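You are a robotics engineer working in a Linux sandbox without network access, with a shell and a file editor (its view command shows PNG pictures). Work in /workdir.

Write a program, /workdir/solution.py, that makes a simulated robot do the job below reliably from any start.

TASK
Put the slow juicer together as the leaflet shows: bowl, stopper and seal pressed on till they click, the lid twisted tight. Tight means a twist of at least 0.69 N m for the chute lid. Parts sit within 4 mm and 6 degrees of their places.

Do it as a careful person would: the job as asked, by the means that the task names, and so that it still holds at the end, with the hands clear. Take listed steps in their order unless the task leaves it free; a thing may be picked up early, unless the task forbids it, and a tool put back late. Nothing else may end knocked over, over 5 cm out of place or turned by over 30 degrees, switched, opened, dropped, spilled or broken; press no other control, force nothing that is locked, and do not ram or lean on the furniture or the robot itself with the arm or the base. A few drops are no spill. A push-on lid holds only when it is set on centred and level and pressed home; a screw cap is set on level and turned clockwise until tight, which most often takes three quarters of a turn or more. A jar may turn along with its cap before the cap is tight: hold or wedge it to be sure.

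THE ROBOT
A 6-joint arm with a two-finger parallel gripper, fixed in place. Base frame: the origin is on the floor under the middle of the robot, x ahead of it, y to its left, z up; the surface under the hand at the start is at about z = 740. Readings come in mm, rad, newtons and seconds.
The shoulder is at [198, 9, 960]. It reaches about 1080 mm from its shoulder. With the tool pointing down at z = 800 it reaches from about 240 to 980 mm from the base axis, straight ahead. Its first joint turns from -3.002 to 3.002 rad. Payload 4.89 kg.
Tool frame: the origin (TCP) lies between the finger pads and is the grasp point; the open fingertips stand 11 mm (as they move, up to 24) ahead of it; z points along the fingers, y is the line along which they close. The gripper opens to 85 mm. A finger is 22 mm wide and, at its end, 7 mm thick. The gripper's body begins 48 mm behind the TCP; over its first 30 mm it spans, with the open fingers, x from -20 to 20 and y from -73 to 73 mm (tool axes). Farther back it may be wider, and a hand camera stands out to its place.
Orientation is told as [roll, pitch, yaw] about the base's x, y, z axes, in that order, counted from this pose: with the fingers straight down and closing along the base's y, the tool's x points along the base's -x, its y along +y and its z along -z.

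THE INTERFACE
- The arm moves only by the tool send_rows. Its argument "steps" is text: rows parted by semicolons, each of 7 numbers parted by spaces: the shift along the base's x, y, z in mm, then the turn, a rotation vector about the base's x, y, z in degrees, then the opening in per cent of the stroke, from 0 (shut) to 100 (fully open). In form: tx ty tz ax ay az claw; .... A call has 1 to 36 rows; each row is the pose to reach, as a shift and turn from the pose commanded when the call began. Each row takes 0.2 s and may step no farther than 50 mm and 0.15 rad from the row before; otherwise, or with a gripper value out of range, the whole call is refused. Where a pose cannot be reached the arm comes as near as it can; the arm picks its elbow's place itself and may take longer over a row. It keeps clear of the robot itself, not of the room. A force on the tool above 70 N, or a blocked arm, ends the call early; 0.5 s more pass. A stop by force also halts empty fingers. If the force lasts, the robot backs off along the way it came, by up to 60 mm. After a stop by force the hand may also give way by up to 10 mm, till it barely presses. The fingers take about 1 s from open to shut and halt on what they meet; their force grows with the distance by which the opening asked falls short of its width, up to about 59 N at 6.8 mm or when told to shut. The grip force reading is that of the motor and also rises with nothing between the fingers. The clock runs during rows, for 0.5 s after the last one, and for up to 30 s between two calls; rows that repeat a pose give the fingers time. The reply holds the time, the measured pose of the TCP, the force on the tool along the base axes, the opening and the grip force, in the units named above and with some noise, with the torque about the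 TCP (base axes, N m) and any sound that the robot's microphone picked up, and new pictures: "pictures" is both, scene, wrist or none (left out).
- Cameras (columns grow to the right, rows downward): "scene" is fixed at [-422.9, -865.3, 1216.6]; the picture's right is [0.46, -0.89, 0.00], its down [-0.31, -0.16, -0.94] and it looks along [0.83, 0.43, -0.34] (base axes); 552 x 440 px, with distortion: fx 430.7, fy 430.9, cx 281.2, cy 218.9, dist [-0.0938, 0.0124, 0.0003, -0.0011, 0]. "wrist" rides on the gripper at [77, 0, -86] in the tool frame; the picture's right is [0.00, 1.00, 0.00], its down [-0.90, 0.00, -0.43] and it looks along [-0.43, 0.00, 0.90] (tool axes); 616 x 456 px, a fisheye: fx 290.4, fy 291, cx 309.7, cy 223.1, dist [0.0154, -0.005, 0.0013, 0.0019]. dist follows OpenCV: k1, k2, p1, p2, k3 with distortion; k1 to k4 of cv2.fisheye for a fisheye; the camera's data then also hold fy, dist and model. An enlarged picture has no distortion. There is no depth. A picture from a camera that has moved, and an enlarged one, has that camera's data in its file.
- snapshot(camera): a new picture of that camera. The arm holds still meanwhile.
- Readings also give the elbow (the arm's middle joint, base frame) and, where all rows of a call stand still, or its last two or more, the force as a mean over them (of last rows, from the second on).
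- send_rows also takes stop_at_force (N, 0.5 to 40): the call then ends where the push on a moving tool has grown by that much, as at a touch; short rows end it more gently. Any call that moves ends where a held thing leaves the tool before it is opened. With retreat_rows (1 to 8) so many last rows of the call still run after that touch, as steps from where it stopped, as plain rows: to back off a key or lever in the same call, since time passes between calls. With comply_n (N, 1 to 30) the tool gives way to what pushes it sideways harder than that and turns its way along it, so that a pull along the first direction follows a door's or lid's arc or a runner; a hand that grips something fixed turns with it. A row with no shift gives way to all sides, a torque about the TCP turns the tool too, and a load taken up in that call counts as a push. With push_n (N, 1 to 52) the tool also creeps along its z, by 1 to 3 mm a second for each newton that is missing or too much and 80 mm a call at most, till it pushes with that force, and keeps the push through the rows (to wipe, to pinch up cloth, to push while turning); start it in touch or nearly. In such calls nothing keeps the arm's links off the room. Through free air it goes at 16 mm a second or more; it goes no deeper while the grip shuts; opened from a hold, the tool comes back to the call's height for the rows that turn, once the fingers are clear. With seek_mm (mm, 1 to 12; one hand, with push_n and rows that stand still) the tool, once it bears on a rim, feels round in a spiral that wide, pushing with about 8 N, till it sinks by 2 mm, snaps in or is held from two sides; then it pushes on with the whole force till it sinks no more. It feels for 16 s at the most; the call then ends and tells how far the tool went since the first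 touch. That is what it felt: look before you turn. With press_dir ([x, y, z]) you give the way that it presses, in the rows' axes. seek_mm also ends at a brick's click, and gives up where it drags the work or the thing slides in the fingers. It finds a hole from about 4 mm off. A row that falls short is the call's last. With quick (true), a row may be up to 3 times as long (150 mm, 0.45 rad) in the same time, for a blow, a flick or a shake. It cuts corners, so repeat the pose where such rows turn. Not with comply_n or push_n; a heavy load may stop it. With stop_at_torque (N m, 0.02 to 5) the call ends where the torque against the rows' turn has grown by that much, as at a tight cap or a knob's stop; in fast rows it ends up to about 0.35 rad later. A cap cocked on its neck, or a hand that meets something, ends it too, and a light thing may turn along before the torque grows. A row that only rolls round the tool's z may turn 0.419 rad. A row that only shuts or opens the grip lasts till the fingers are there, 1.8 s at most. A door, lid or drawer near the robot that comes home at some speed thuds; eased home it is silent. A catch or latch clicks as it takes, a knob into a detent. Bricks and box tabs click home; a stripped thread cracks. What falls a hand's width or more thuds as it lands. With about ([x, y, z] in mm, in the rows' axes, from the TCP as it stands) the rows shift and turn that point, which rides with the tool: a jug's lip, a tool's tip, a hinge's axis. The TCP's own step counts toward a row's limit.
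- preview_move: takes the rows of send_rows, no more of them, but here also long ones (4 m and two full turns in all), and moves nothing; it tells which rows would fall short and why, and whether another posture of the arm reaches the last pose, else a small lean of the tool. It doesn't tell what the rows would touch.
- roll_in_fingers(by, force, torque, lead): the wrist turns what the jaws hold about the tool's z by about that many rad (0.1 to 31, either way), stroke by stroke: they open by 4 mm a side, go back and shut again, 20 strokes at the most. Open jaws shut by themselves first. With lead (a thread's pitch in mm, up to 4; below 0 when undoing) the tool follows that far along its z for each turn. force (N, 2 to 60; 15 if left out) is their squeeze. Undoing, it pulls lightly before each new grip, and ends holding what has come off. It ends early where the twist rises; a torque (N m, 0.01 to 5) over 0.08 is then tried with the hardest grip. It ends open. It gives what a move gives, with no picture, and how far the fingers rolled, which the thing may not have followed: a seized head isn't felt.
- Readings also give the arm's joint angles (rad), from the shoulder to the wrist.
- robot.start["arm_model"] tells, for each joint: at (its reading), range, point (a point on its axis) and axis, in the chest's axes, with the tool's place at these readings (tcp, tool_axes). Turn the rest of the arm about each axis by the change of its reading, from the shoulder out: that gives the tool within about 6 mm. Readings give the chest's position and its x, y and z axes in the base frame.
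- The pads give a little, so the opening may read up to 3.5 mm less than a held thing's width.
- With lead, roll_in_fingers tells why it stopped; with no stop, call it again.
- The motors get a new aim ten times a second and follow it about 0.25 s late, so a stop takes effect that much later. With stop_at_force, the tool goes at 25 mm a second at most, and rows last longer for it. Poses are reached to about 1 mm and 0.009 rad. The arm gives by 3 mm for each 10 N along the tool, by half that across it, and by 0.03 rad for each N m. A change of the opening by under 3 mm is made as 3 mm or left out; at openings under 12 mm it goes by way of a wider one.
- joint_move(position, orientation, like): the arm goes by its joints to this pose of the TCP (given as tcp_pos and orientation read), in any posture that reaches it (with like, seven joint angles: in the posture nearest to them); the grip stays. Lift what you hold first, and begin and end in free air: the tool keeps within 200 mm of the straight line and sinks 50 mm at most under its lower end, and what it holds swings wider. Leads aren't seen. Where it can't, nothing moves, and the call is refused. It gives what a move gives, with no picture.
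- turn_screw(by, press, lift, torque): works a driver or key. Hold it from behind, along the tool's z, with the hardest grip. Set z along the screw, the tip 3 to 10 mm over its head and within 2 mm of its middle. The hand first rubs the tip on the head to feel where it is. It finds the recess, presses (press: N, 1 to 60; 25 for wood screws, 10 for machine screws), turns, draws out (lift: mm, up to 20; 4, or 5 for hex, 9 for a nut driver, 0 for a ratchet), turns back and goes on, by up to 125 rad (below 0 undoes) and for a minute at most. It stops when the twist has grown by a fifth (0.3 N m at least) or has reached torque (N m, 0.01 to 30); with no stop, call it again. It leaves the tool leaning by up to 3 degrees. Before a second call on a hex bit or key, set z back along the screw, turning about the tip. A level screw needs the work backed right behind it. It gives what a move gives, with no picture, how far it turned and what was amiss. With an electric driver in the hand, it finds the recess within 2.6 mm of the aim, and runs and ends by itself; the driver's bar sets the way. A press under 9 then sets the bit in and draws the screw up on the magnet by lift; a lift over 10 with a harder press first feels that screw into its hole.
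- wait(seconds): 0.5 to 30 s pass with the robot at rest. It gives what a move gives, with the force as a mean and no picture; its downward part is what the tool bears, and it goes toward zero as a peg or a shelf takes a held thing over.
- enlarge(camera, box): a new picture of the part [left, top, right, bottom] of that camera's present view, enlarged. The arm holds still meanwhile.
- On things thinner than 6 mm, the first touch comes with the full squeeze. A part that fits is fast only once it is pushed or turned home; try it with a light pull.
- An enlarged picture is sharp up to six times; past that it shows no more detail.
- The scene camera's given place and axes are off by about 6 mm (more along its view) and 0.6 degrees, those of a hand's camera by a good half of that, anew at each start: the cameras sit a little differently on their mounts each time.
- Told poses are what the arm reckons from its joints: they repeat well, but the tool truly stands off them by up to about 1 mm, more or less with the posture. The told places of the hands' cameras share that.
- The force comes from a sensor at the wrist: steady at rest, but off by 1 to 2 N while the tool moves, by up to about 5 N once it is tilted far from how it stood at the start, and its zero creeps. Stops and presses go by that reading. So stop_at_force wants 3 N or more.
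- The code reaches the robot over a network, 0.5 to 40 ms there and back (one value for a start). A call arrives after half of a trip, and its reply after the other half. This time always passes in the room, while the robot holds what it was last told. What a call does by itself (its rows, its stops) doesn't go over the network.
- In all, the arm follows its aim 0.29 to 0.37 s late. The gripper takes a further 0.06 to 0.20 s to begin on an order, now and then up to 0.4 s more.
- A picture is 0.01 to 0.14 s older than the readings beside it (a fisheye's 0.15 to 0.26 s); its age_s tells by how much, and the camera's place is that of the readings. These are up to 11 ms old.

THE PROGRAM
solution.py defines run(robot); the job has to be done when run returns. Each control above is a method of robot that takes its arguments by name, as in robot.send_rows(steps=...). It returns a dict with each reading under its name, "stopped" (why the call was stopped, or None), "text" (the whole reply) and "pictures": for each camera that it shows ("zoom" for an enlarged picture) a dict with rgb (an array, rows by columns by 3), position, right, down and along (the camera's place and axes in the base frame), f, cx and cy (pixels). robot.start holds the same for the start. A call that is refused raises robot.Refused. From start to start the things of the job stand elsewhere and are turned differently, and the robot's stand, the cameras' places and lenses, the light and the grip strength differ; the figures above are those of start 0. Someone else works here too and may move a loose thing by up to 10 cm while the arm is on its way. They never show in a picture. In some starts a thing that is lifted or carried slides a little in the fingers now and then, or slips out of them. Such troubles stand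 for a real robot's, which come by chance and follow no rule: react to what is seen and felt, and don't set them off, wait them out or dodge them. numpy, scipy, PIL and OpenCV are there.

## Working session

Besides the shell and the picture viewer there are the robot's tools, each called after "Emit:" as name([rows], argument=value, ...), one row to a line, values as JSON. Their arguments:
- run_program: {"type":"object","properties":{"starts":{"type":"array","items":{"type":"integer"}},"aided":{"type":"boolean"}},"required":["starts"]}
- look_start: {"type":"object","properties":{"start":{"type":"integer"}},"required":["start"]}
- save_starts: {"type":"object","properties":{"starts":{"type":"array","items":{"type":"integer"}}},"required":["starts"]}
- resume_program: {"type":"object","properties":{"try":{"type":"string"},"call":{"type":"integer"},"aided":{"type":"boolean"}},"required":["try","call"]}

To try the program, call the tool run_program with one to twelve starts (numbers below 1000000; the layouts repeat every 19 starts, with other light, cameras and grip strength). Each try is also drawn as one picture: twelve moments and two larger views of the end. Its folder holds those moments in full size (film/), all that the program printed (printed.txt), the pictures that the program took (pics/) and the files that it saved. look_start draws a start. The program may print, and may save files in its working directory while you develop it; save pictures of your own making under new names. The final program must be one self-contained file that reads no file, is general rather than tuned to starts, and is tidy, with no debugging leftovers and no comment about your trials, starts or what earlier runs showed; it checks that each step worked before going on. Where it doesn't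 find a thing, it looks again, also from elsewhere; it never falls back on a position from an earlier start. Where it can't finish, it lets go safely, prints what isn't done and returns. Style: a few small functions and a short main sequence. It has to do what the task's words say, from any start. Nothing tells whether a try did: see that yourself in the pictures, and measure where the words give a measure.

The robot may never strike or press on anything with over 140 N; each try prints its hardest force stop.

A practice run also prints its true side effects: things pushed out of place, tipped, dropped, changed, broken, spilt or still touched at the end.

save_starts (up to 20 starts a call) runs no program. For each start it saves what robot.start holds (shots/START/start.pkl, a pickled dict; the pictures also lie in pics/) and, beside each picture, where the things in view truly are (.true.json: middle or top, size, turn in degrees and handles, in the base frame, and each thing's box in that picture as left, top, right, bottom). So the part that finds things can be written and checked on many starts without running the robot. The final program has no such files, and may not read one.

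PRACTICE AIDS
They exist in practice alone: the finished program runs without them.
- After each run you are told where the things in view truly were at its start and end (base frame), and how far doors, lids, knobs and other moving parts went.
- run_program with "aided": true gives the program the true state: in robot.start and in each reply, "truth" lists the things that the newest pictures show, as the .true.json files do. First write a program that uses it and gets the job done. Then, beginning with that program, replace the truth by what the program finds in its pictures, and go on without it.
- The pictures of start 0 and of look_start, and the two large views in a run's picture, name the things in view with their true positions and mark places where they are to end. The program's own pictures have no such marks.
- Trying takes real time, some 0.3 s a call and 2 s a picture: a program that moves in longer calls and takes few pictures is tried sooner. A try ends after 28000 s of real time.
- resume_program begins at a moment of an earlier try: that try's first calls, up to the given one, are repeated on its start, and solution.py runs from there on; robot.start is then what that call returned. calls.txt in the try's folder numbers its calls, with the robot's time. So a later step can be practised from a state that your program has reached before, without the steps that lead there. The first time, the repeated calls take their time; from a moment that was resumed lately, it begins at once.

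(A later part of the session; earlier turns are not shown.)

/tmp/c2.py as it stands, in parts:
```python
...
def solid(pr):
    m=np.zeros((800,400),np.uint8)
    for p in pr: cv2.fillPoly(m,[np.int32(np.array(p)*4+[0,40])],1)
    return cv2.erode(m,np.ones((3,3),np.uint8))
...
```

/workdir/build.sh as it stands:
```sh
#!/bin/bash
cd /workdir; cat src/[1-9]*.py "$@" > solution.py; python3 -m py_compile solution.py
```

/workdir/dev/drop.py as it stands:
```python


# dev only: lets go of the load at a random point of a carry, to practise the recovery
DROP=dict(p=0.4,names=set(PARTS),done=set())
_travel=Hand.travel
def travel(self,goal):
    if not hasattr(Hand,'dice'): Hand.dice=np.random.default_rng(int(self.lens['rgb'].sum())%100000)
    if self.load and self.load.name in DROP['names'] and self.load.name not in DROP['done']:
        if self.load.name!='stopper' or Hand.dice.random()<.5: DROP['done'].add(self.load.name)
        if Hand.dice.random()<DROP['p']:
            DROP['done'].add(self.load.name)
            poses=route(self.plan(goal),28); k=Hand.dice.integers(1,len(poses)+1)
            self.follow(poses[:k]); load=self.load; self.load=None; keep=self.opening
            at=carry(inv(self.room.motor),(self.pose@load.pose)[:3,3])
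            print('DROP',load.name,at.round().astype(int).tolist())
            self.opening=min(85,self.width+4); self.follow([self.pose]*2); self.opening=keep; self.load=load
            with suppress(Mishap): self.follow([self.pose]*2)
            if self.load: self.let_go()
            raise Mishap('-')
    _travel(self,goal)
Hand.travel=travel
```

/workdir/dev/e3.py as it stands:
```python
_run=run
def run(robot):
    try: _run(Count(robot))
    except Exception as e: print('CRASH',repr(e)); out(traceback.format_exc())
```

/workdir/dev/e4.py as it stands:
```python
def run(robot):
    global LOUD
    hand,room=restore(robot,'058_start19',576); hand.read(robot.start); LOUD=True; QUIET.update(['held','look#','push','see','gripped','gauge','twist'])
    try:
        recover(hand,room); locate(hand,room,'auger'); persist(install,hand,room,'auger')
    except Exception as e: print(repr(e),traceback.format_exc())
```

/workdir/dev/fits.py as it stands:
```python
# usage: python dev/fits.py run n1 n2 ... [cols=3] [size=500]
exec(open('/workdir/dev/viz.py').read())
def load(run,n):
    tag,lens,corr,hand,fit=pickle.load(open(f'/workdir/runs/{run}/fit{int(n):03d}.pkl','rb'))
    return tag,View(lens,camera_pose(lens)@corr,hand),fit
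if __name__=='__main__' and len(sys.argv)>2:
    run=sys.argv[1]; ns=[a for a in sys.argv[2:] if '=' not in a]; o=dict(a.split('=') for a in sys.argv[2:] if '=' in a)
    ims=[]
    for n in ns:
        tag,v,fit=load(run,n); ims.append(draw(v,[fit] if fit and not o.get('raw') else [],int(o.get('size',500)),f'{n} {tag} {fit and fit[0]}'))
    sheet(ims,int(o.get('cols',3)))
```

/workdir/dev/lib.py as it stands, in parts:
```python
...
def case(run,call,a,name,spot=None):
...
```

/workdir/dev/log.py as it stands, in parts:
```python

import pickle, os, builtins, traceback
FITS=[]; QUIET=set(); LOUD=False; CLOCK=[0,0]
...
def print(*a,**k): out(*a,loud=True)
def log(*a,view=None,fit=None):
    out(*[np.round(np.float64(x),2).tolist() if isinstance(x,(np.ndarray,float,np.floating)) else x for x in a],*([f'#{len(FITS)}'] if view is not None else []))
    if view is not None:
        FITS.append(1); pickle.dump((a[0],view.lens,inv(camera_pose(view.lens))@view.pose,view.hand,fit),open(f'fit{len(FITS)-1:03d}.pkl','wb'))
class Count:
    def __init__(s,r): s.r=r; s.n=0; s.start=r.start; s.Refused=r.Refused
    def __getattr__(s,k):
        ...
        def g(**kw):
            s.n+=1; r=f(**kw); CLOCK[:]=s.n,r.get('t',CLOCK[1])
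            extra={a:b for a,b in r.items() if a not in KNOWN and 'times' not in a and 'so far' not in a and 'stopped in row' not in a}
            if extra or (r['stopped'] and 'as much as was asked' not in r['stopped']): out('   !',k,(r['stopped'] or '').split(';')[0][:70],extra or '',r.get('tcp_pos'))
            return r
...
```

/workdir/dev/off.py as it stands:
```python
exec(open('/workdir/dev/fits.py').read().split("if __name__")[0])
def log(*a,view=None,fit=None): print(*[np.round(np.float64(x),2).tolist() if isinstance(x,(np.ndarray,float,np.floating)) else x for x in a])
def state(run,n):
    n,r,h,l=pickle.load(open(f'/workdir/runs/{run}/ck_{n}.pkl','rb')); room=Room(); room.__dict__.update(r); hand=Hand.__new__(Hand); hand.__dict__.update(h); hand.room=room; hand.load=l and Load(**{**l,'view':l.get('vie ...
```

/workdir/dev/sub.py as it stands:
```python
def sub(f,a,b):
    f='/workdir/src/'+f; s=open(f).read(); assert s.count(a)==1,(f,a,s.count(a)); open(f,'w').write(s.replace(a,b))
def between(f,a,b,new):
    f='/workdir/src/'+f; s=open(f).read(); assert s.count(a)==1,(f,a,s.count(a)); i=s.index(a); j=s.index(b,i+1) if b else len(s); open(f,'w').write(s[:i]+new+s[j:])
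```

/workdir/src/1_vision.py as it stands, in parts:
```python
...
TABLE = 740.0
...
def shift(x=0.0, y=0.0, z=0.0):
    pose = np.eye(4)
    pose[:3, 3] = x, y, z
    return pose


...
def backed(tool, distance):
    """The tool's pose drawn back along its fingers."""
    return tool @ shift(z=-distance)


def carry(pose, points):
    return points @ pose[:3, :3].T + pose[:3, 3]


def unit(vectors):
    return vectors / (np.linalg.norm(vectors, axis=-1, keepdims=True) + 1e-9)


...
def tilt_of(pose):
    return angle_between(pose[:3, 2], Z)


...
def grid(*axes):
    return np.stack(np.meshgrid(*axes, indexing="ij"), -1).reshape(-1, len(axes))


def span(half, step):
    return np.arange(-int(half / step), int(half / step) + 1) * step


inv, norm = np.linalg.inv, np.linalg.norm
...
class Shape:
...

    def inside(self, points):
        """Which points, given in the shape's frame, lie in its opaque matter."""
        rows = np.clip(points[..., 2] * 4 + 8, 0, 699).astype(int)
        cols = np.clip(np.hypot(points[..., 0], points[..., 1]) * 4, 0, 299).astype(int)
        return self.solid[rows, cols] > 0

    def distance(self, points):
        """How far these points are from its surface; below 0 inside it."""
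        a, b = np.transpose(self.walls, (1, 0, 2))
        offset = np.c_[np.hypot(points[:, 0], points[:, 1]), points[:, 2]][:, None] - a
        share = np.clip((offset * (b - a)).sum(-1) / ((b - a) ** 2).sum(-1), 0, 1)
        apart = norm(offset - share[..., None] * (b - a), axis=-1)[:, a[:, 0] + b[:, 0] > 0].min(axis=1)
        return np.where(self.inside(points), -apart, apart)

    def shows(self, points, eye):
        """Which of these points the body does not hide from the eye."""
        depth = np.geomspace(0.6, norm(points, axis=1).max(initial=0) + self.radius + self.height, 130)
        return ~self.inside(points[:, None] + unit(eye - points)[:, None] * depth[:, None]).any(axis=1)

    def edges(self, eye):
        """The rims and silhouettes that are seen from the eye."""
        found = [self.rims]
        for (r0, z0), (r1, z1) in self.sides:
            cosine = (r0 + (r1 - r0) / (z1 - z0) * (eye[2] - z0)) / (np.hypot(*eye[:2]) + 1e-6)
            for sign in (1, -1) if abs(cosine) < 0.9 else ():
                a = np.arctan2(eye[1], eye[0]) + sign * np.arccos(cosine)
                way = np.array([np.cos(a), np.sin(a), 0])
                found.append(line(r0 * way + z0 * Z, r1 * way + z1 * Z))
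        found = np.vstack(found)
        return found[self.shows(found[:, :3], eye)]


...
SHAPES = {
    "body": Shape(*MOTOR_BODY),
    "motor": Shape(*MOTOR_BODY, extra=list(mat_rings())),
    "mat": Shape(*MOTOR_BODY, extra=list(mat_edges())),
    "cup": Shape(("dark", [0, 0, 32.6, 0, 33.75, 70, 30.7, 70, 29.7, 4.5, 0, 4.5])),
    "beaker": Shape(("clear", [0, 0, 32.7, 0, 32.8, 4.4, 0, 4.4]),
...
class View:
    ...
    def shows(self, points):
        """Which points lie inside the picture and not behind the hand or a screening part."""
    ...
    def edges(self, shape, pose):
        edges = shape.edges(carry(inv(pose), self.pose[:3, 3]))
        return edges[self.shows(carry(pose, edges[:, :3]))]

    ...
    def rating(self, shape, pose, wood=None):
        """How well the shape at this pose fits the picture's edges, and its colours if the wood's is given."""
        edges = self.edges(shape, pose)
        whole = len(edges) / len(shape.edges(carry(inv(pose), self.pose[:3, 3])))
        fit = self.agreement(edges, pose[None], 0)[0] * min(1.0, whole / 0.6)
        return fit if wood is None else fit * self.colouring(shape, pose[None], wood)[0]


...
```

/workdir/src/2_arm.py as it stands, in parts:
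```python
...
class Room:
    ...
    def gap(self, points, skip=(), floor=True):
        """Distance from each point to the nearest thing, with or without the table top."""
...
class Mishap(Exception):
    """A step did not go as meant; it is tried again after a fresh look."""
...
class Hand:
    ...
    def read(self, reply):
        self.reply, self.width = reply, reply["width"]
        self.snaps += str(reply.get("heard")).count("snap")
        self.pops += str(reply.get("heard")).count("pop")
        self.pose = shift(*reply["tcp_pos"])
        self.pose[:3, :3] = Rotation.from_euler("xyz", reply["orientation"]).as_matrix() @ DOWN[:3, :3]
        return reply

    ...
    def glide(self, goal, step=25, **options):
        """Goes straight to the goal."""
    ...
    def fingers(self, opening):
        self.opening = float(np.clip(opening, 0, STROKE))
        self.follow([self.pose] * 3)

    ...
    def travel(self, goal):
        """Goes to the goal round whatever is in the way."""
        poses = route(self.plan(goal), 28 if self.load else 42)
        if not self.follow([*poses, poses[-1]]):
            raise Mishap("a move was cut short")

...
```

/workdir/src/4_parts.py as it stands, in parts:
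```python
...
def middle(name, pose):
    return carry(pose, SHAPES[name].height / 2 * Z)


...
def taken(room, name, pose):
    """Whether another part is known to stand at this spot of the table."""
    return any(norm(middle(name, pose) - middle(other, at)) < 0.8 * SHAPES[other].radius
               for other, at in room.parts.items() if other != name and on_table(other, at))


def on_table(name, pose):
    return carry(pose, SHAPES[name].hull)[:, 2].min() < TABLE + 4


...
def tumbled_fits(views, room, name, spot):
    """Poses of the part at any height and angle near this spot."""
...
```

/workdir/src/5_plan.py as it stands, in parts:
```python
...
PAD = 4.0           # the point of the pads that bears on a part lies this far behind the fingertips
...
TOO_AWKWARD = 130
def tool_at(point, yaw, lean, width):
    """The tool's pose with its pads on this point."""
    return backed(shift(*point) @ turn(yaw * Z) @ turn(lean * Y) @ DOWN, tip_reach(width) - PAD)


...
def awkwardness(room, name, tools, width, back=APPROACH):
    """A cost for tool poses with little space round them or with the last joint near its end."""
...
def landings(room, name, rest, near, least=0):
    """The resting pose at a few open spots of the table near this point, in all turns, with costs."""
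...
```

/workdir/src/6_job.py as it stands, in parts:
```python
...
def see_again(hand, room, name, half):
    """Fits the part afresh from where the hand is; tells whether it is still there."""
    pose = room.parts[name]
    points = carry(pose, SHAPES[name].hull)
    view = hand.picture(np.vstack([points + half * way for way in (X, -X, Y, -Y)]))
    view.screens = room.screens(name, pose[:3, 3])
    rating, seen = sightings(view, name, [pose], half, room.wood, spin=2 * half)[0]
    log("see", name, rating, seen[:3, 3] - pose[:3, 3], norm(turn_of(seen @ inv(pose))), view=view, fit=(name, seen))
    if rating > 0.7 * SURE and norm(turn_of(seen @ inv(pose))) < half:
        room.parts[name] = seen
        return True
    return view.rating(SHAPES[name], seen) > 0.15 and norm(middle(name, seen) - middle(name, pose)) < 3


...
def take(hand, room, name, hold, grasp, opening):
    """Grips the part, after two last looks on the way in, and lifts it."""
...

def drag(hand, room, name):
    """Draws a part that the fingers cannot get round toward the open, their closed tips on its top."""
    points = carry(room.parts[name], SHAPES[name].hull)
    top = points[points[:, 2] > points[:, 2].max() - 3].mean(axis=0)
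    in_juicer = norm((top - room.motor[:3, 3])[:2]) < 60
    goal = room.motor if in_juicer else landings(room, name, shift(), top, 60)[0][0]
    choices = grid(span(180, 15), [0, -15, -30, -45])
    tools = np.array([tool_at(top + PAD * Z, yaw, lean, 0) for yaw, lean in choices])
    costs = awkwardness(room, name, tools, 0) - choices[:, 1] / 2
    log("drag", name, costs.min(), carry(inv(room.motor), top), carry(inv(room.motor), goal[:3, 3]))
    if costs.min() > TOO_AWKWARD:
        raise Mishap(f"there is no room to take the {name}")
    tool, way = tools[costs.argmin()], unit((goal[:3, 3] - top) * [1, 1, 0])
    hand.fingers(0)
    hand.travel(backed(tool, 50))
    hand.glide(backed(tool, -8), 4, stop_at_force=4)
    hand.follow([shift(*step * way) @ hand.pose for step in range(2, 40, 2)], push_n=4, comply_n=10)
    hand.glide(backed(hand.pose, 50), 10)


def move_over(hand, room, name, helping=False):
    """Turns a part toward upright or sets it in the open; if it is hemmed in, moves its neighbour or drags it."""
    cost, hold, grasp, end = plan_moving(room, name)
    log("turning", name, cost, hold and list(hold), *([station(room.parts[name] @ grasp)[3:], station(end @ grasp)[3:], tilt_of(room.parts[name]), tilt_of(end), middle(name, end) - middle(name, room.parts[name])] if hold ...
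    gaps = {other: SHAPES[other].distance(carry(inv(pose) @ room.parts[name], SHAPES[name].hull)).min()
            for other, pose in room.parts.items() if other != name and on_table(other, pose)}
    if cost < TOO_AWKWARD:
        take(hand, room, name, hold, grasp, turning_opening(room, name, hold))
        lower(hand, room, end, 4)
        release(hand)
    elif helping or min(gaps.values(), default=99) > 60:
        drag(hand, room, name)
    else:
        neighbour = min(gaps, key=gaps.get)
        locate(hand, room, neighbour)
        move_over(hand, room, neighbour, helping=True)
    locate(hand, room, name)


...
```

Emit:
resume_program(try="058_start19", call=576)

```text
start 19: the program ran to its end; ended at 4160 s after 490 calls; force stops 0; side effects: none; picture: runs/059_start19/film.png
truly, at the start (base frame, mm): 
truly, at the end (base frame, mm): juice beaker middle [326.0, -581.0, 784.0], turned -67.0 degrees; pulp cup middle [467.0, -439.0, 784.0], turned -166.0 degrees; froth sieve middle [325.0, -581.0, 819.0], turned 74.0 degrees; wiper frame middle [395.0, -509.0, 892.0], turned -128.0 degrees; strainer basket middle [392.0, -509.0, 901.0], turned -25.0 degrees; auger middle [395.0, -509.0, 906.0], turned -135.0 degrees; hopper middle [540.0, -577.0, 762.0], turned -82.0 degrees; pusher middle [449.0, -704.0, 763.0], turned 109.0 degrees; juicer bowl middle [395.0, -510.0, 881.0], turned -134.0 degrees; spout stopper middle [337.0, -570.0, 881.0], turned -157.0 degrees; shaft seal middle [396.0, -509.0, 869.0], turned -1.0 degrees; chute lid middle [726.0, -486.0, 789.0], turned 108.0 degrees; juicer motor middle [396.0, -509.0, 821.0], turned -135.0 degrees; leaflet middle [565.0, -819.0, 873.0], turned -135.0 degrees
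-19.69, 176.27] 47.52 #292
auger: the auger does not stand up
== checkpoint mishap 990
look auger seat_fits [0.12, 0.09, 0.07, 0.04] [-0.38, -0.96, 4.98] [-0.26, -0.5, 170.58] 0.92 #294
look auger table_fits [0.12, 0.09, 0.07, 0.04] [-0.38, -0.96, 4.98] [-0.26, -0.5, 170.58] 0.92 #296
look auger tumbled_fits [0.42, 0.42, 0.41, 0.4] [-3.73, -20.04, 26.12] [-10.47, -0.64, 140.81] 136.05 #298
turning auger inf None
drag auger 0.91 [-11.18, -3.92, 179.16] [0.0, 0.0, 0.0]
look auger seat_fits [0.13, 0.13, 0.07, 0.03] [-0.57, -0.96, 0.33] [-0.09, -0.45, 165.92] 1.35 #300
look auger table_fits [0.13, 0.13, 0.07, 0.03] [-0.57, -0.96, 0.33] [-0.09, -0.45, 165.92] 1.35 #302
look auger tumbled_fits [0.42, 0.4, 0.4, 0.39] [-1.34, -13.09, 38.13] [1.41, 4.79, 150.7] 142.33 #304
turning auger inf None
drag auger 0.14 [2.81, 7.78, 188.58] [0.0, 0.0, 0.0]
look auger seat_fits [0.05, 0.05, 0.04, 0.04] [-0.22, -0.1, 40.19] [-0.15, -0.04, 205.79] 0.18 #306
look auger table_fits [0.05, 0.05, 0.04, 0.04] [-0.22, -0.1, 40.19] [-0.15, -0.04, 205.79] 0.18 #308
look auger tumbled_fits [0.55, 0.47, 0.45, 0.44] [-0.26, -0.52, 20.4] [-1.85, -22.16, 176.54] 47.12 #310
turning auger inf None
drag auger 2.16 [-3.4, -40.05, 200.71] [0.0, 0.0, 0.0]
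look auger seat_fits [0.14, 0.14, 0.13, 0.06] [1.26, -1.34, 7.87] [0.39, -0.34, 173.44] 2.57 #312
look auger table_fits [0.14, 0.14, 0.13, 0.06] [1.26, -1.34, 7.87] [0.39, -0.34, 173.44] 2.57 #314
look auger tumbled_fits [0.48, 0.47, 0.47, 0.46] [-0.63, -15.11, 38.99] [-5.12, 2.01, 151.26] 143.29 #316
turning auger inf None
drag auger 0.16 [-5.86, 7.05, 188.95] [0.0, 0.0, 0.0]
look auger seat_fits [0.09, 0.07, 0.04, 0.03] [0.32, -0.12, 3.66] [0.26, -0.39, 169.26] 0.54 #318
look auger table_fits [0.09, 0.07, 0.04, 0.03] [0.32, -0.12, 3.66] [0.26, -0.39, 169.26] 0.54 #320
look auger tumbled_fits [0.51, 0.51, 0.51, 0.42] [0.56, -0.23, 19.81] [8.64, -20.88, 175.4] 48.54 #322
turning auger inf None
drag auger 4.42 [16.13, -38.44, 198.52] [0.0, 0.0, 0.0]
look auger seat_fits [0.22, 0.21, 0.21, 0.17] [0.4, -0.07, -0.44] [0.26, -0.03, 165.16] 0.27 #324
look auger table_fits [0.22, 0.21, 0.21, 0.17] [0.4, -0.07, -0.44] [0.26, -0.03, 165.16] 0.27 #326
look auger tumbled_fits [0.61, 0.6, 0.57, 0.55] [0.65, 0.05, 16.96] [5.76, -10.64, 180.09] 23.6 #328
plan auger 10.99 [-7.86, -22.25, -14.08] [-0.0, 0.0, -135.0]
lowered [-0.42, -0.09, -0.36] [1.7, -0.8, 0.5] True
look auger seat_fits [0.58, 0.57, 0.3, 0.19] [1.35, -1.0, 0.8] [0.75, -0.52, 166.39] 1.48 #335
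```

```bash
cd /workdir; grep -E "tumbled|drag|plan |: |!" runs/059_start19/log.txt | sed 's/, /,/g; s/  */ /g' | awk '/tumbled/{print $1,"T",$6,$8,$9,$10; next} {print}' | cut -c1-110 | head -50
```

```text
581 T [0.46,0.4,0.27,0.27] [-16.95,-14.19,177.14] 45.22 #4
 581 1267.3 drag auger 1.63 [-30.44,-25.61,201.35] [0.0,0.0,0.0]
590 T [0.49,0.43,0.43,0.39] [-17.85,-15.32,175.15] 49.19 #10
 590 1323.3 drag auger 4.89 [-32.41,-28.0,198.07] [0.0,0.0,0.0]
599 T [0.49,0.48,0.41,0.41] [-11.95,-6.96,145.33] 165.72 #16
 599 1377.7 drag auger 2.47 [-13.63,5.87,179.16] [0.0,0.0,0.0]
609 T [0.54,0.47,0.46,0.44] [-4.08,-22.52,176.64] 47.52 #22
 609 1435.1 drag auger 2.37 [-8.53,-40.34,200.49] [0.0,0.0,0.0]
618 T [0.53,0.5,0.47,0.45] [-5.38,-22.51,176.32] 48.07 #28
 618 1486.1 drag auger 3.28 [-8.58,-41.16,199.58] [0.0,0.0,0.0]
627 T [0.51,0.49,0.46,0.43] [-5.48,-22.5,175.56] 47.46 #34
 627 1540.5 drag auger 3.77 [-12.28,-40.0,199.1] [0.0,0.0,0.0]
636 T [0.5,0.49,0.43,0.43] [-5.43,-22.86,174.98] 47.11 #40
 636 1595.1 auger: the auger does not stand up
641 T [0.52,0.5,0.49,0.44] [-5.57,-22.43,175.47] 48.25 #46
 641 1635.0 drag auger 4.04 [-12.3,-40.2,198.83] [0.0,0.0,0.0]
650 T [0.48,0.48,0.44,0.43] [-4.92,-22.73,175.52] 45.31 #52
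 650 1685.8 drag auger 3.17 [-10.27,-39.63,199.69] [0.0,0.0,0.0]
659 T [0.52,0.5,0.47,0.45] [-5.4,-23.14,175.98] 47.47 #58
 659 1740.2 drag auger 3.42 [-12.53,-40.61,199.44] [0.0,0.0,0.0]
668 T [0.51,0.5,0.46,0.43] [-5.98,-22.65,175.51] 48.17 #64
 668 1794.9 drag auger 4.49 [-10.03,-36.19,198.34] [0.0,0.0,0.0]
677 T [0.53,0.5,0.45,0.44] [-5.86,-22.69,175.7] 47.23 #70
 677 1849.2 drag auger 3.57 [-12.87,-40.01,199.3] [0.0,0.0,0.0]
686 T [0.51,0.5,0.45,0.44] [-5.91,-22.57,175.21] 47.53 #76
 686 1903.6 drag auger 4.2 [-13.07,-40.03,198.67] [0.0,0.0,0.0]
695 T [0.52,0.49,0.45,0.44] [-6.0,-22.88,175.67] 47.22 #82
 695 1958.1 auger: the auger does not stand up
700 T [0.53,0.49,0.48,0.44] [-5.78,-22.67,175.71] 47.5 #88
 700 1998.0 drag auger 4.01 [-7.35,-36.41,198.83] [0.0,0.0,0.0]
709 T [0.51,0.51,0.45,0.45] [-5.98,-22.59,175.67] 47.8 #94
 709 2048.7 drag auger 3.87 [-8.54,-34.21,198.99] [0.0,0.0,0.0]
718 T [0.52,0.51,0.46,0.44] [-6.13,-22.68,175.71] 47.79 #100
 718 2103.1 drag auger 4.1 [-7.75,-36.56,198.74] [0.0,0.0,0.0]
727 T [0.52,0.52,0.45,0.42] [-6.33,-22.85,175.58] 47.33 #106
 727 2157.4 drag auger 3.79 [-13.83,-40.12,199.08] [0.0,0.0,0.0]
736 T [0.5,0.48,0.45,0.44] [-6.19,-22.75,175.75] 47.68 #112
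 736 2211.6 drag auger 3.66 [-13.34,-40.21,199.21] [0.0,0.0,0.0]
745 T [0.5,0.49,0.46,0.45] [-6.62,-22.27,175.81] 47.91 #118
 745 2266.1 drag auger 3.73 [-10.64,-40.66,199.14] [0.0,0.0,0.0]
754 T [0.53,0.45,0.43,0.43] [-6.46,-22.29,175.21] 48.44 #124
 754 2320.5 auger: the auger does not stand up
759 T [0.5,0.47,0.44,0.44] [-6.51,-22.86,175.35] 46.79 #130
 759 2360.3 drag auger 3.87 [-10.49,-40.86,198.99] [0.0,0.0,0.0]
768 T [0.51,0.5,0.44,0.43] [-6.67,-22.3,175.78] 48.23 #136
 768 2411.1 drag auger 3.72 [-13.94,-39.81,199.15] [0.0,0.0,0.0]
777 T [0.5,0.49,0.48,0.44] [-6.69,-22.67,175.58] 47.57 #142
 777 2465.5 drag auger 4.14 [-8.91,-36.33,198.7] [0.0,0.0,0.0]
786 T [0.51,0.5,0.45,0.44] [-6.94,-22.67,175.62] 47.36 #148
 786 2519.9 drag auger 4.05 [-9.27,-36.23,198.79] [0.0,0.0,0.0]
```

```bash
cd /workdir; cat > /tmp/p.py <<'E'
exec(open('/workdir/dev/lib.py').read())
import cProfile,pstats
room,views,spot=case('058_start19',600,184,'auger')
cProfile.run("ps=list(tumbled_fits(views,room,'auger',spot))",'/tmp/prof')
pstats.Stats('/tmp/prof').sort_stats('cumtime').print_stats(16)
print(views[0].size, len(SHAPES['auger'].rims))
E
timeout 500 python3 /tmp/p.py | grep -v "^$" | cut -c1-120 | tail -19
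```

```text
   List reduced from 288 to 16 due to restriction <16>
   ncalls  tottime  percall  cumtime  percall filename:lineno(function)
        1    0.000    0.000   96.533   96.533 {built-in method builtins.exec}
        1    0.000    0.000   96.533   96.533 <string>:1(<module>)
       25    0.008    0.000   96.533    3.861 <string>:1031(tumbled_fits)
    83924   31.788    0.000   68.027    0.001 <string>:171(shows)
     8236    2.373    0.000   65.332    0.008 <string>:313(shows)
    21302    0.013    0.000   63.566    0.003 {built-in method builtins.max}
       24    0.000    0.000   63.561    2.648 <string>:920(best_spin)
     3528    0.020    0.000   63.505    0.018 {built-in method builtins.sum}
     3144    0.013    0.000   63.407    0.020 <string>:929(<lambda>)
     9432    0.018    0.000   63.378    0.007 <string>:929(<genexpr>)
     6288    0.144    0.000   63.361    0.010 <string>:924(support)
    83924   26.633    0.000   30.007    0.000 <string>:157(inside)
       37    0.041    0.001   27.041    0.731 <string>:1035(best)
     1564    0.035    0.000   26.899    0.017 <string>:392(likeness)
     7852    0.747    0.000   13.545    0.002 <string>:341(agreement)
     1564    0.084    0.000   13.019    0.008 <string>:381(colouring)
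[616 616] 366
```

```bash
cd /workdir; cat > /tmp/ed.py <<'E'
exec(open('/workdir/dev/sub.py').read())
between('1_vision.py','    def inside(self, points):','    def distance(','''    def inside(self, points):
        """Which points, given in the shape's frame, lie in its opaque matter."""
        rows = np.clip(points[..., 2] * 4 + 8, 0, 699).astype(np.int32)
        cols = np.minimum(np.sqrt(points[..., 0] ** 2 + points[..., 1] ** 2) * 4, 299).astype(np.int32)
        return self.solid.take(300 * rows + cols) > 0

''')
between('1_vision.py','    def shows(self, points, eye):','    def edges(self, eye):','''    def shows(self, points, eye):
        """Which of these points the body does not hide from the eye."""
        points, rays = np.float32(points), np.float32(unit(eye - points))
        near = norm(np.cross(points - self.height / 2 * Z, rays), axis=1) < np.hypot(self.radius, self.height / 2)
        depth = np.geomspace(0.6, norm(points, axis=1).max(initial=0) + self.radius + self.height, 130, dtype="f4")
        along = points[near].T[..., None] + rays[near].T[..., None] * depth
        near[near] = self.inside(np.moveaxis(along, 0, -1)).any(axis=1)
        return ~near

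''')
sub('4_parts.py','''    points = carry(pose, SHAPES[name].hull)
    return points[:, 2].min() > TABLE - 3.5 and abs(room.gap(points, [name]).min()) < 10.5 and not taken(room, name, pose)
''','''    points = carry(pose, SHAPES[name].hull)
    speared = tilt_of(pose) > 60 and SHAPES[name].inside(carry(inv(pose) @ room.motor, 150 * Z))
    return (points[:, 2].min() > TABLE - 3.5 and abs(room.gap(points, [name]).min()) < 10.5
            and not speared and not taken(room, name, pose))
''')
between('6_job.py','def drag(','def move_over(','''def prod(hand, room, name):
    """Pushes a part that the fingers cannot get round toward the open, with their closed tips at its top."""
    points = carry(room.parts[name], SHAPES[name].hull)
    top = points[points[:, 2] > points[:, 2].max() - 3].mean(axis=0)
    in_juicer = norm((top - room.motor[:3, 3])[:2]) < 60
    goal = room.motor if in_juicer else landings(room, name, shift(), top, 60)[0][0]
    way = unit((goal[:3, 3] - top) * [1, 1, 0])
    choices = grid(span(180, 15), [0, -15, -30, -45], [2, 4, 7, 10])
    tools = np.array([tool_at(top - 18 * way + (PAD - depth) * Z, yaw, lean, 0) for yaw, lean, depth in choices])
    costs = awkwardness(room, name, tools, 0) - choices[:, 1] / 2 - 2 * choices[:, 2]
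    log("prod", name, costs.min(), choices[costs.argmin()], carry(inv(room.motor), top), carry(inv(room.motor), goal[:3, 3]))
    if costs.min() > TOO_AWKWARD:
        raise Mishap(f"there is no room to take the {name}")
    hand.fingers(0)
    hand.travel(backed(tools[costs.argmin()], 50))
    hand.glide(tools[costs.argmin()], 4, stop_at_force=4)
    hand.glide(shift(*(30 + SHAPES[name].radius) * way) @ hand.pose, 4, stop_at_force=8)
    hand.glide(backed(hand.pose, 50), 10)


''')
sub('6_job.py','        drag(hand, room, name)','        prod(hand, room, name)')
sub('6_job.py','or drags it','or prods it')
E
python3 /tmp/ed.py; timeout 500 python3 /tmp/p.py | grep -v "^$" | cut -c1-120 | sed -n 6,9p
python3 - <<'E'
s=open('/workdir/dev/log.py').read()
s=s.replace("            s.n+=1; r=f(**kw)","            if time.time()-T0>LIMIT: raise SystemError('dev time limit')\n            s.n+=1; r=f(**kw)").replace("import pickle, os, builtins, traceback","import pickle, os, builtins, traceback, time\nT0=time.time(); LIMIT=1500")
open('/workdir/dev/log.py','w').write(s)
E
sed -i "s/global LOUD/global LOUD,LIMIT; LIMIT=700/; s/LOUD=True; //" dev/e4.py; ./build.sh dev/log.py dev/e4.py
```

```text
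        1    0.000    0.000   51.580   51.580 {built-in method builtins.exec}
        1    0.000    0.000   51.580   51.580 <string>:1(<module>)
       25    0.008    0.000   51.580    2.063 <string>:1037(tumbled_fits)
     8236    2.311    0.000   24.595    0.003 <string>:317(shows)
```

Emit:
resume_program(try="058_start19", call=576)

```text
start 19: the program ran to its end; ended at 1253 s after 0 calls; force stops 0; side effects: none; picture: runs/060_start19/film.png
truly, at the start (base frame, mm): 
truly, at the end (base frame, mm): juice beaker middle [326.0, -581.0, 784.0], turned -67.0 degrees; pulp cup middle [467.0, -439.0, 784.0], turned -166.0 degrees; froth sieve middle [325.0, -580.0, 819.0], turned 74.0 degrees; wiper frame middle [396.0, -508.0, 892.0], turned -122.0 degrees; strainer basket middle [397.0, -506.0, 900.0], turned -17.0 degrees; auger middle [398.0, -487.0, 918.0], turned 16.0 degrees; hopper middle [540.0, -577.0, 762.0], turned -82.0 degrees; pusher middle [449.0, -704.0, 763.0], turned 109.0 degrees; juicer bowl middle [395.0, -510.0, 881.0], turned -134.0 degrees; spout stopper middle [337.0, -570.0, 881.0], turned -157.0 degrees; chute lid middle [726.0, -486.0, 789.0], turned 108.0 degrees; juicer motor middle [396.0, -509.0, 821.0], turned -135.0 degrees; leaflet middle [565.0, -819.0, 873.0], turned -135.0 degrees
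SystemError('dev time limit') Traceback (most recent call last):
  File "solution.py", line 1691, in run
    recover(hand,room); locate(hand,room,'auger'); persist(install,hand,room,'auger')
    ~~~~~~~^^^^^^^^^^^
  File "solution.py", line 1484, in recover
    return hand.glide(backed(hand.pose, 45), 6, stop_at_force=10)
           ~~~~~~~~~~^^^^^^^^^^^^^^^^^^^^^^^^^^^^^^^^^^^^^^^^^^^^
  File "solution.py", line 678, in glide
    arrived = self.follow([*poses, poses[-1]], **options)
  File "solution.py", line 654, in follow
    stopped = self.read(self.robot.send_rows(steps=text, **options))["stopped"] or ""
                        ~~~~~~~~~~~~~~~~~~~~^^^^^^^^^^^^^^^^^^^^^^^
  File "solution.py", line 1674, in g
    if time.time()-T0>LIMIT: raise SystemError('dev time limit')
                             ^^^^^^^^^^^^^^^^^^^^^^^^^^^^^^^^^^^
SystemError: dev time limit
```

```bash
cd /workdir; grep -E "tumbled|prod|plan |: |!|lowered" runs/060_start19/log.txt | sed 's/, /,/g; s/  */ /g' | awk '/tumbled/{print $1,"T",$6,$8,$9,$10; next} {print}' | cut -c1-110 | head -24
```

```text
 if time.time()-T0>LIMIT: raise SystemError('dev time limit')
SystemError: dev time limit
```

```bash
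cd /workdir; sed -i 's/def __init__(s,r): s.r=r;/def __init__(s,r): s.t0=time.time(); s.r=r;/; s/time.time()-T0>LIMIT/time.time()-s.t0>LIMIT/; s/T0=time.time(); //' dev/log.py; ./build.sh dev/log.py dev/e4.py
```

```text
(no output)
```

Emit:
resume_program(try="058_start19", call=576)

```text
start 19: the program ran to its end; ended at 1620 s after 65 calls; force stops 0; side effects: none; picture: runs/061_start19/film.png
truly, at the start (base frame, mm): 
truly, at the end (base frame, mm): juice beaker middle [326.0, -581.0, 784.0], turned -67.0 degrees; pulp cup middle [467.0, -439.0, 784.0], turned -166.0 degrees; froth sieve middle [325.0, -580.0, 819.0], turned 74.0 degrees; wiper frame middle [396.0, -508.0, 892.0], turned -122.0 degrees; strainer basket middle [396.0, -508.0, 899.0], turned -18.0 degrees; auger middle [398.0, -489.0, 919.0], turned 21.0 degrees; hopper middle [540.0, -577.0, 762.0], turned -82.0 degrees; pusher middle [449.0, -704.0, 763.0], turned 109.0 degrees; juicer bowl middle [395.0, -510.0, 881.0], turned -134.0 degrees; spout stopper middle [337.0, -570.0, 881.0], turned -157.0 degrees; shaft seal middle [396.0, -509.0, 869.0], turned -1.0 degrees; chute lid middle [726.0, -486.0, 789.0], turned 108.0 degrees; juicer motor middle [396.0, -509.0, 821.0], turned -135.0 degrees; leaflet middle [565.0, -819.0, 873.0], turned -135.0 degrees
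auger: the auger is not where it was
auger: the fingers met something at the auger
auger: the auger is not where it was
SystemError('dev time limit') Traceback (most recent call last):
  File "solution.py", line 1691, in run
    recover(hand,room); locate(hand,room,'auger'); persist(install,hand,room,'auger')
                                                   ~~~~~~~^^^^^^^^^^^^^^^^^^^^^^^^^^^
  File "solution.py", line 1620, in persist
    return step(hand, room, name)
  File "solution.py", line 1605, in install
    put_in(hand, room, name)
    ~~~~~~^^^^^^^^^^^^^^^^^^
  File "solution.py", line 1475, in put_in
    move_over(hand, room, name)
    ~~~~~~~~~^^^^^^^^^^^^^^^^^^
  File "solution.py", line 1452, in move_over
    take(hand, room, name, hold, grasp, turning_opening(room, name, hold))
    ~~~~^^^^^^^^^^^^^^^^^^^^^^^^^^^^^^^^^^^^^^^^^^^^^^^^^^^^^^^^^^^^^^^^^^
  File "solution.py", line 1356, in take
    hand.travel(backed(room.parts[name] @ grasp, APPROACH))
    ~~~~~~~~~~~^^^^^^^^^^^^^^^^^^^^^^^^^^^^^^^^^^^^^^^^^^^^
  File "solution.py", line 739, in travel
    if not self.follow([*poses, poses[-1]]):
           ~~~~~~~~~~~^^^^^^^^^^^^^^^^^^^^^
  File "solution.py", line 654, in follow
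    stopped = self.read(self.robot.send_rows(steps=text, **options))["stopped"] or ""
                        ~~~~~~~~~~~~~~~~~~~~^^^^^^^^^^^^^^^^^^^^^^^
  File "solution.py", line 1674, in g
    if time.time()-s.t0>LIMIT: raise SystemError('dev time limit')
                               ^^^^^^^^^^^^^^^^^^^^^^^^^^^^^^^^^^^
SystemError: dev time limit
```

```bash
cd /workdir; grep -E "tumbled|prod|plan |: |!|lowered" runs/061_start19/log.txt | sed 's/, /,/g; s/  */ /g' | awk '/tumbled/{print $1,"T",$6,$8,$9,$10; next} {print}' | cut -c1-110 | head -24
```

```text
581 T [0.47,0.29,0.26,0.25] [-17.03,-14.45,177.01] 44.79 #4
 581 1267.4 prod auger -17.1 [0.0,0.0,10.0] [-30.51,-25.61,201.36] [0.0,0.0,0.0]
591 T [0.52,0.48,0.41,0.37] [-16.33,-13.04,177.58] 42.95 #10
 591 1323.3 prod auger -14.9 [0.0,0.0,10.0] [-29.1,-23.82,202.47] [0.0,0.0,0.0]
600 T [0.49,0.44,0.37,0.31] [-16.54,-13.83,177.41] 39.23 #16
 602 1407.8 auger: the auger is not where it was
607 T [0.56,0.47,0.41,0.35] [-15.86,-13.36,178.02] 41.82 #23
 611 1460.1 auger: the fingers met something at the auger
616 T [0.4,0.24,0.22,0.22] [-15.94,-13.81,178.04] 41.35 #30
 616 1472.8 prod auger -14.62 [0.0,0.0,10.0] [-28.65,-23.56,203.38] [0.0,0.0,0.0]
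625 T [0.48,0.45,0.41,0.4] [-16.98,-13.31,177.74] 38.22 #36
 625 1522.2 prod auger -14.06 [0.0,0.0,10.0] [-27.24,-23.72,203.91] [0.0,0.0,0.0]
634 T [0.59,0.46,0.45,0.35] [-15.31,-13.22,178.71] 41.01 #42
 636 1607.5 auger: the auger is not where it was
641 T [0.58,0.41,0.41,0.35] [-15.42,-13.4,178.6] 41.24 #49
 if time.time()-s.t0>LIMIT: raise SystemError('dev time limit')
SystemError: dev time limit
```

```bash
cd /workdir; grep -E " see |turning" runs/061_start19/log.txt | sed 's/, /,/g; s/  */ /g'| cut -c1-150; python3 dev/fits.py 061_start19 16 18 25 44 cols=4 size=330
```

```text
 581 1267.4 turning auger inf None
 591 1323.3 turning auger inf None
 600 1375.1 turning auger 114.53 [53,13.8,0,8] [-58.58,5.57,-95.43] [-16.99,-9.81,-60.0] 39.23 0.0 [160.71,155.3,-147.81]
 602 1407.8 see auger 0.04 [7.08,0.37,0.0] 19.03 #18
 607 1419.4 turning auger 113.87 [53,13.8,0,8] [-62.49,5.64,84.84] [-20.6,3.63,80.0] 41.82 0.0 [160.86,156.11,-148.42]
 609 1454.9 see auger 0.48 [-0.63,-1.14,0.0] 1.24 #25
 616 1472.8 turning auger inf None
 625 1522.2 turning auger inf None
 634 1573.9 turning auger 87.52 [53,13.8,0,8] [-79.25,6.45,-94.65] [-33.35,-19.25,-60.0] 41.01 0.0 [161.15,156.61,-149.11]
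 636 1607.5 see auger 0.04 [-1.54,-0.73,0.0] 29.11 #44
 641 1620.3 turning auger 117.9 [53,13.8,0,8] [-38.48,3.32,-94.93] [2.27,1.31,-60.0] 41.24 0.0 [161.2,156.4,-149.0]
 take(hand,room,name,hold,grasp,turning_opening(room,name,hold))
```

View /workdir/pics/g.png

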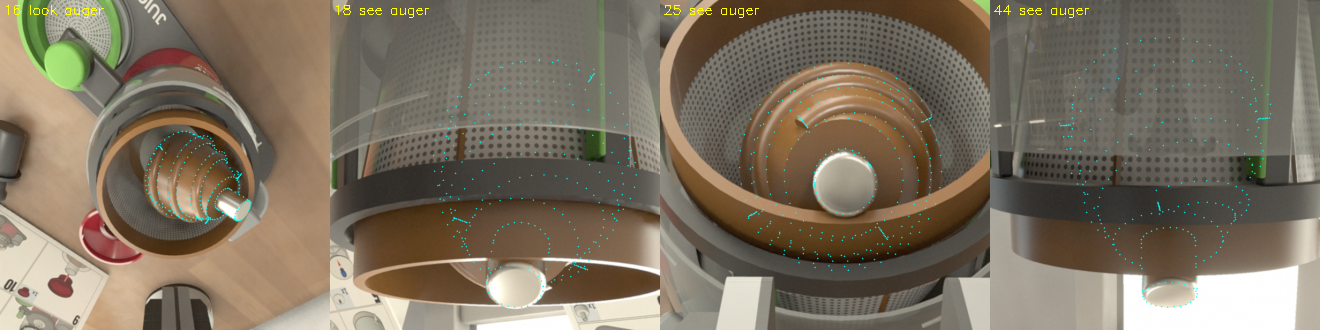

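```bash
cd /workdir; cat > /tmp/ed.py <<'E'
exec(open('/workdir/dev/sub.py').read())
sub('6_job.py','''    costs = awkwardness(room, name, tools, 0) - choices[:, 1] / 2 - 2 * choices[:, 2]
''','''    costs = np.max([awkwardness(room, name, shift(*step * way) @ tools, 0) for step in (0, 10, 20)], axis=0)
    costs -= choices[:, 1] / 2 + 2 * choices[:, 2]
''')
sub('6_job.py','''    hand.glide(shift(*(30 + SHAPES[name].radius) * way) @ hand.pose, 4, stop_at_force=8)
''','''    hand.glide(shift(*(30 + SHAPES[name].radius) * way) @ hand.pose, 4, stop_at_force=8)
    log("prodded", carry(inv(room.motor), carry(hand.pose, 23.6 * Z)), hand.reply["stopped"])
''')
sub('6_job.py','''    return view.rating(SHAPES[name], seen) > 0.15 and norm(middle(name, seen) - middle(name, pose)) < 3
''','''    close = view.rating(SHAPES[name], seen) > 0.15 and norm(middle(name, seen) - middle(name, pose)) < 3
    return close or not on_table(name, pose)
''')
E
python3 /tmp/ed.py; sed -i "s/LIMIT=700/LIMIT=450/; s/print(repr(e),traceback.format_exc())/print(repr(e)); out(traceback.format_exc())/" dev/e4.py; ./build.sh dev/log.py dev/e4.py
```

```text
(no output)
```

Emit:
resume_program(try="058_start19", call=576)

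```text
start 19: the program ran to its end; ended at 1475 s after 41 calls; force stops 0; side effects: none; picture: runs/062_start19/film.png
truly, at the start (base frame, mm): 
truly, at the end (base frame, mm): juice beaker middle [326.0, -581.0, 784.0], turned -67.0 degrees; pulp cup middle [467.0, -439.0, 784.0], turned -166.0 degrees; froth sieve middle [325.0, -580.0, 819.0], turned 74.0 degrees; wiper frame middle [396.0, -508.0, 892.0], turned -122.0 degrees; strainer basket middle [397.0, -506.0, 900.0], turned -17.0 degrees; auger middle [398.0, -487.0, 918.0], turned 17.0 degrees; hopper middle [540.0, -577.0, 762.0], turned -82.0 degrees; pusher middle [449.0, -704.0, 763.0], turned 109.0 degrees; juicer bowl middle [395.0, -510.0, 881.0], turned -134.0 degrees; spout stopper middle [337.0, -570.0, 881.0], turned -157.0 degrees; shaft seal middle [396.0, -509.0, 869.0], turned -1.0 degrees; chute lid middle [726.0, -486.0, 789.0], turned 108.0 degrees; juicer motor middle [396.0, -509.0, 821.0], turned -135.0 degrees; leaflet middle [565.0, -819.0, 873.0], turned -135.0 degrees
SystemError('dev time limit')
```

```bash
cd /workdir; grep -E "tumbled|prod|plan |: |!|lowered" runs/062_start19/log.txt | sed 's/, /,/g; s/  */ /g' | awk '/tumbled/{print $1,"T",$6,$8,$9,$10; next} {print}' | cut -c1-110 | head -16
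```

```text
581 T [0.45,0.25,0.22,0.21] [-17.2,-14.03,176.59] 45.17 #4
 581 1267.3 prod auger -1.86 [-60.0,0.0,4.0] [-30.87,-25.2,200.82] [0.0,0.0,0.0]
 585 1311.0 prodded [-42.66,-34.65,198.5] stopped in row 5: the force on the tool changed by as much as was as
590 T [0.57,0.52,0.48,0.35] [-16.37,-13.86,177.69] 42.79 #10
 590 1320.4 prod auger -6.55 [-60.0,0.0,7.0] [-28.97,-24.91,202.54] [0.0,0.0,0.0]
 594 1362.6 prodded [-42.23,-35.91,198.4] stopped in row 4: the force on the tool changed by as much as was as
599 T [0.54,0.35,0.32,0.28] [-16.85,-14.02,176.85] 45.61 #16
 599 1372.2 prod auger -1.96 [-60.0,0.0,4.0] [-30.43,-25.61,200.93] [0.0,0.0,0.0]
 603 1414.4 prodded [-42.46,-35.09,198.4] stopped in row 4: the force on the tool changed by as much as was as
608 T [0.52,0.43,0.3,0.27] [-16.84,-14.03,177.32] 45.43 #22
 608 1423.7 prod auger -2.49 [-60.0,0.0,4.0] [-30.28,-25.67,201.46] [0.0,0.0,0.0]
 612 1466.0 prodded [-41.69,-36.05,198.2] stopped in row 5: the force on the tool changed by as much as was as
617 T [0.55,0.43,0.28,0.27] [-16.71,-14.41,177.25] 44.64 #28
 617 1475.1 prod auger -2.65 [-60.0,0.0,4.0] [-30.21,-25.43,201.63] [0.0,0.0,0.0]
 prod(hand,room,name)
 File "solution.py",line 1440,in prod
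```

```bash
cd /workdir; cat > /tmp/ed.py <<'E'
exec(open('/workdir/dev/sub.py').read())
sub('6_job.py','''    hand.glide(shift(*(30 + SHAPES[name].radius) * way) @ hand.pose, 4, stop_at_force=8)
''','''    if not hand.glide(shift(*(30 + SHAPES[name].radius) * way) @ hand.pose, 4, stop_at_force=8):
        hand.glide(shift(*25 * way + 22 * Z) @ hand.pose, 3, stop_at_force=12)
''')
E
python3 /tmp/ed.py; ./build.sh dev/log.py dev/e4.py
```

```text
(no output)
```

Emit:
resume_program(try="058_start19", call=576)

```text
start 19: the program ran to its end; ended at 1463 s after 53 calls; force stops 0; side effects: none; picture: runs/063_start19/film.png
truly, at the start (base frame, mm): 
truly, at the end (base frame, mm): juice beaker middle [326.0, -581.0, 784.0], turned -67.0 degrees; froth sieve middle [325.0, -580.0, 819.0], turned 74.0 degrees; wiper frame middle [396.0, -508.0, 892.0], turned -122.0 degrees; strainer basket middle [397.0, -508.0, 899.0], turned -17.0 degrees; auger middle [396.0, -509.0, 906.0], turned -137.0 degrees; hopper middle [540.0, -577.0, 762.0], turned -82.0 degrees; pusher middle [449.0, -704.0, 763.0], turned 109.0 degrees; juicer bowl middle [395.0, -510.0, 881.0], turned -134.0 degrees; spout stopper middle [337.0, -570.0, 881.0], turned -157.0 degrees; chute lid middle [726.0, -486.0, 789.0], turned 108.0 degrees; juicer motor middle [396.0, -509.0, 821.0], turned -135.0 degrees; leaflet middle [565.0, -819.0, 873.0], turned -135.0 degrees
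auger: the fingers have missed the auger
```

```bash
cd /workdir; grep -E "tumbled|prod|plan |: |!|lowered" runs/063_start19/log.txt | sed 's/, /,/g; s/  */ /g' | awk '/tumbled/{print $1,"T",$6,$8,$9,$10; next} {print}' | cut -c1-110 | head -16
```

```text
581 T [0.46,0.3,0.25,0.25] [-16.95,-14.28,177.2] 44.97 #4
 581 1267.4 prod auger -2.51 [-60.0,0.0,4.0] [-30.48,-25.49,201.48] [0.0,0.0,0.0]
 586 1315.5 prodded [-22.33,-18.7,219.4] None
591 T [0.62,0.6,0.6,0.27] [-10.97,-8.66,182.33] 28.38 #10
 591 1324.8 plan auger 21.6 [-44.19,4.16,-95.01] [-15.45,-4.14,-75.0]
 600 1370.6 auger: the fingers have missed the auger
605 T [0.56,0.55,0.49,0.48] [-10.64,-9.64,182.28] 27.44 #19
 605 1381.3 plan auger 19.45 [-27.38,1.89,86.67] [-0.0,-0.0,-75.0]
 623 1452.7 lowered [-0.02,-0.02,-0.24] [-0.7,-0.1,0.5] True
```

```bash
cd /workdir; sed -i 's/self.opening=min(85,self.width+4)/self.opening=min(85,self.width+7)/; s/p=0.4/p=0.3/' dev/drop.py; sed -i 's/LIMIT=1500/LIMIT=1300/' dev/log.py; ./build.sh dev/log.py dev/e3.py dev/drop.py
```

```text
(no output)
```

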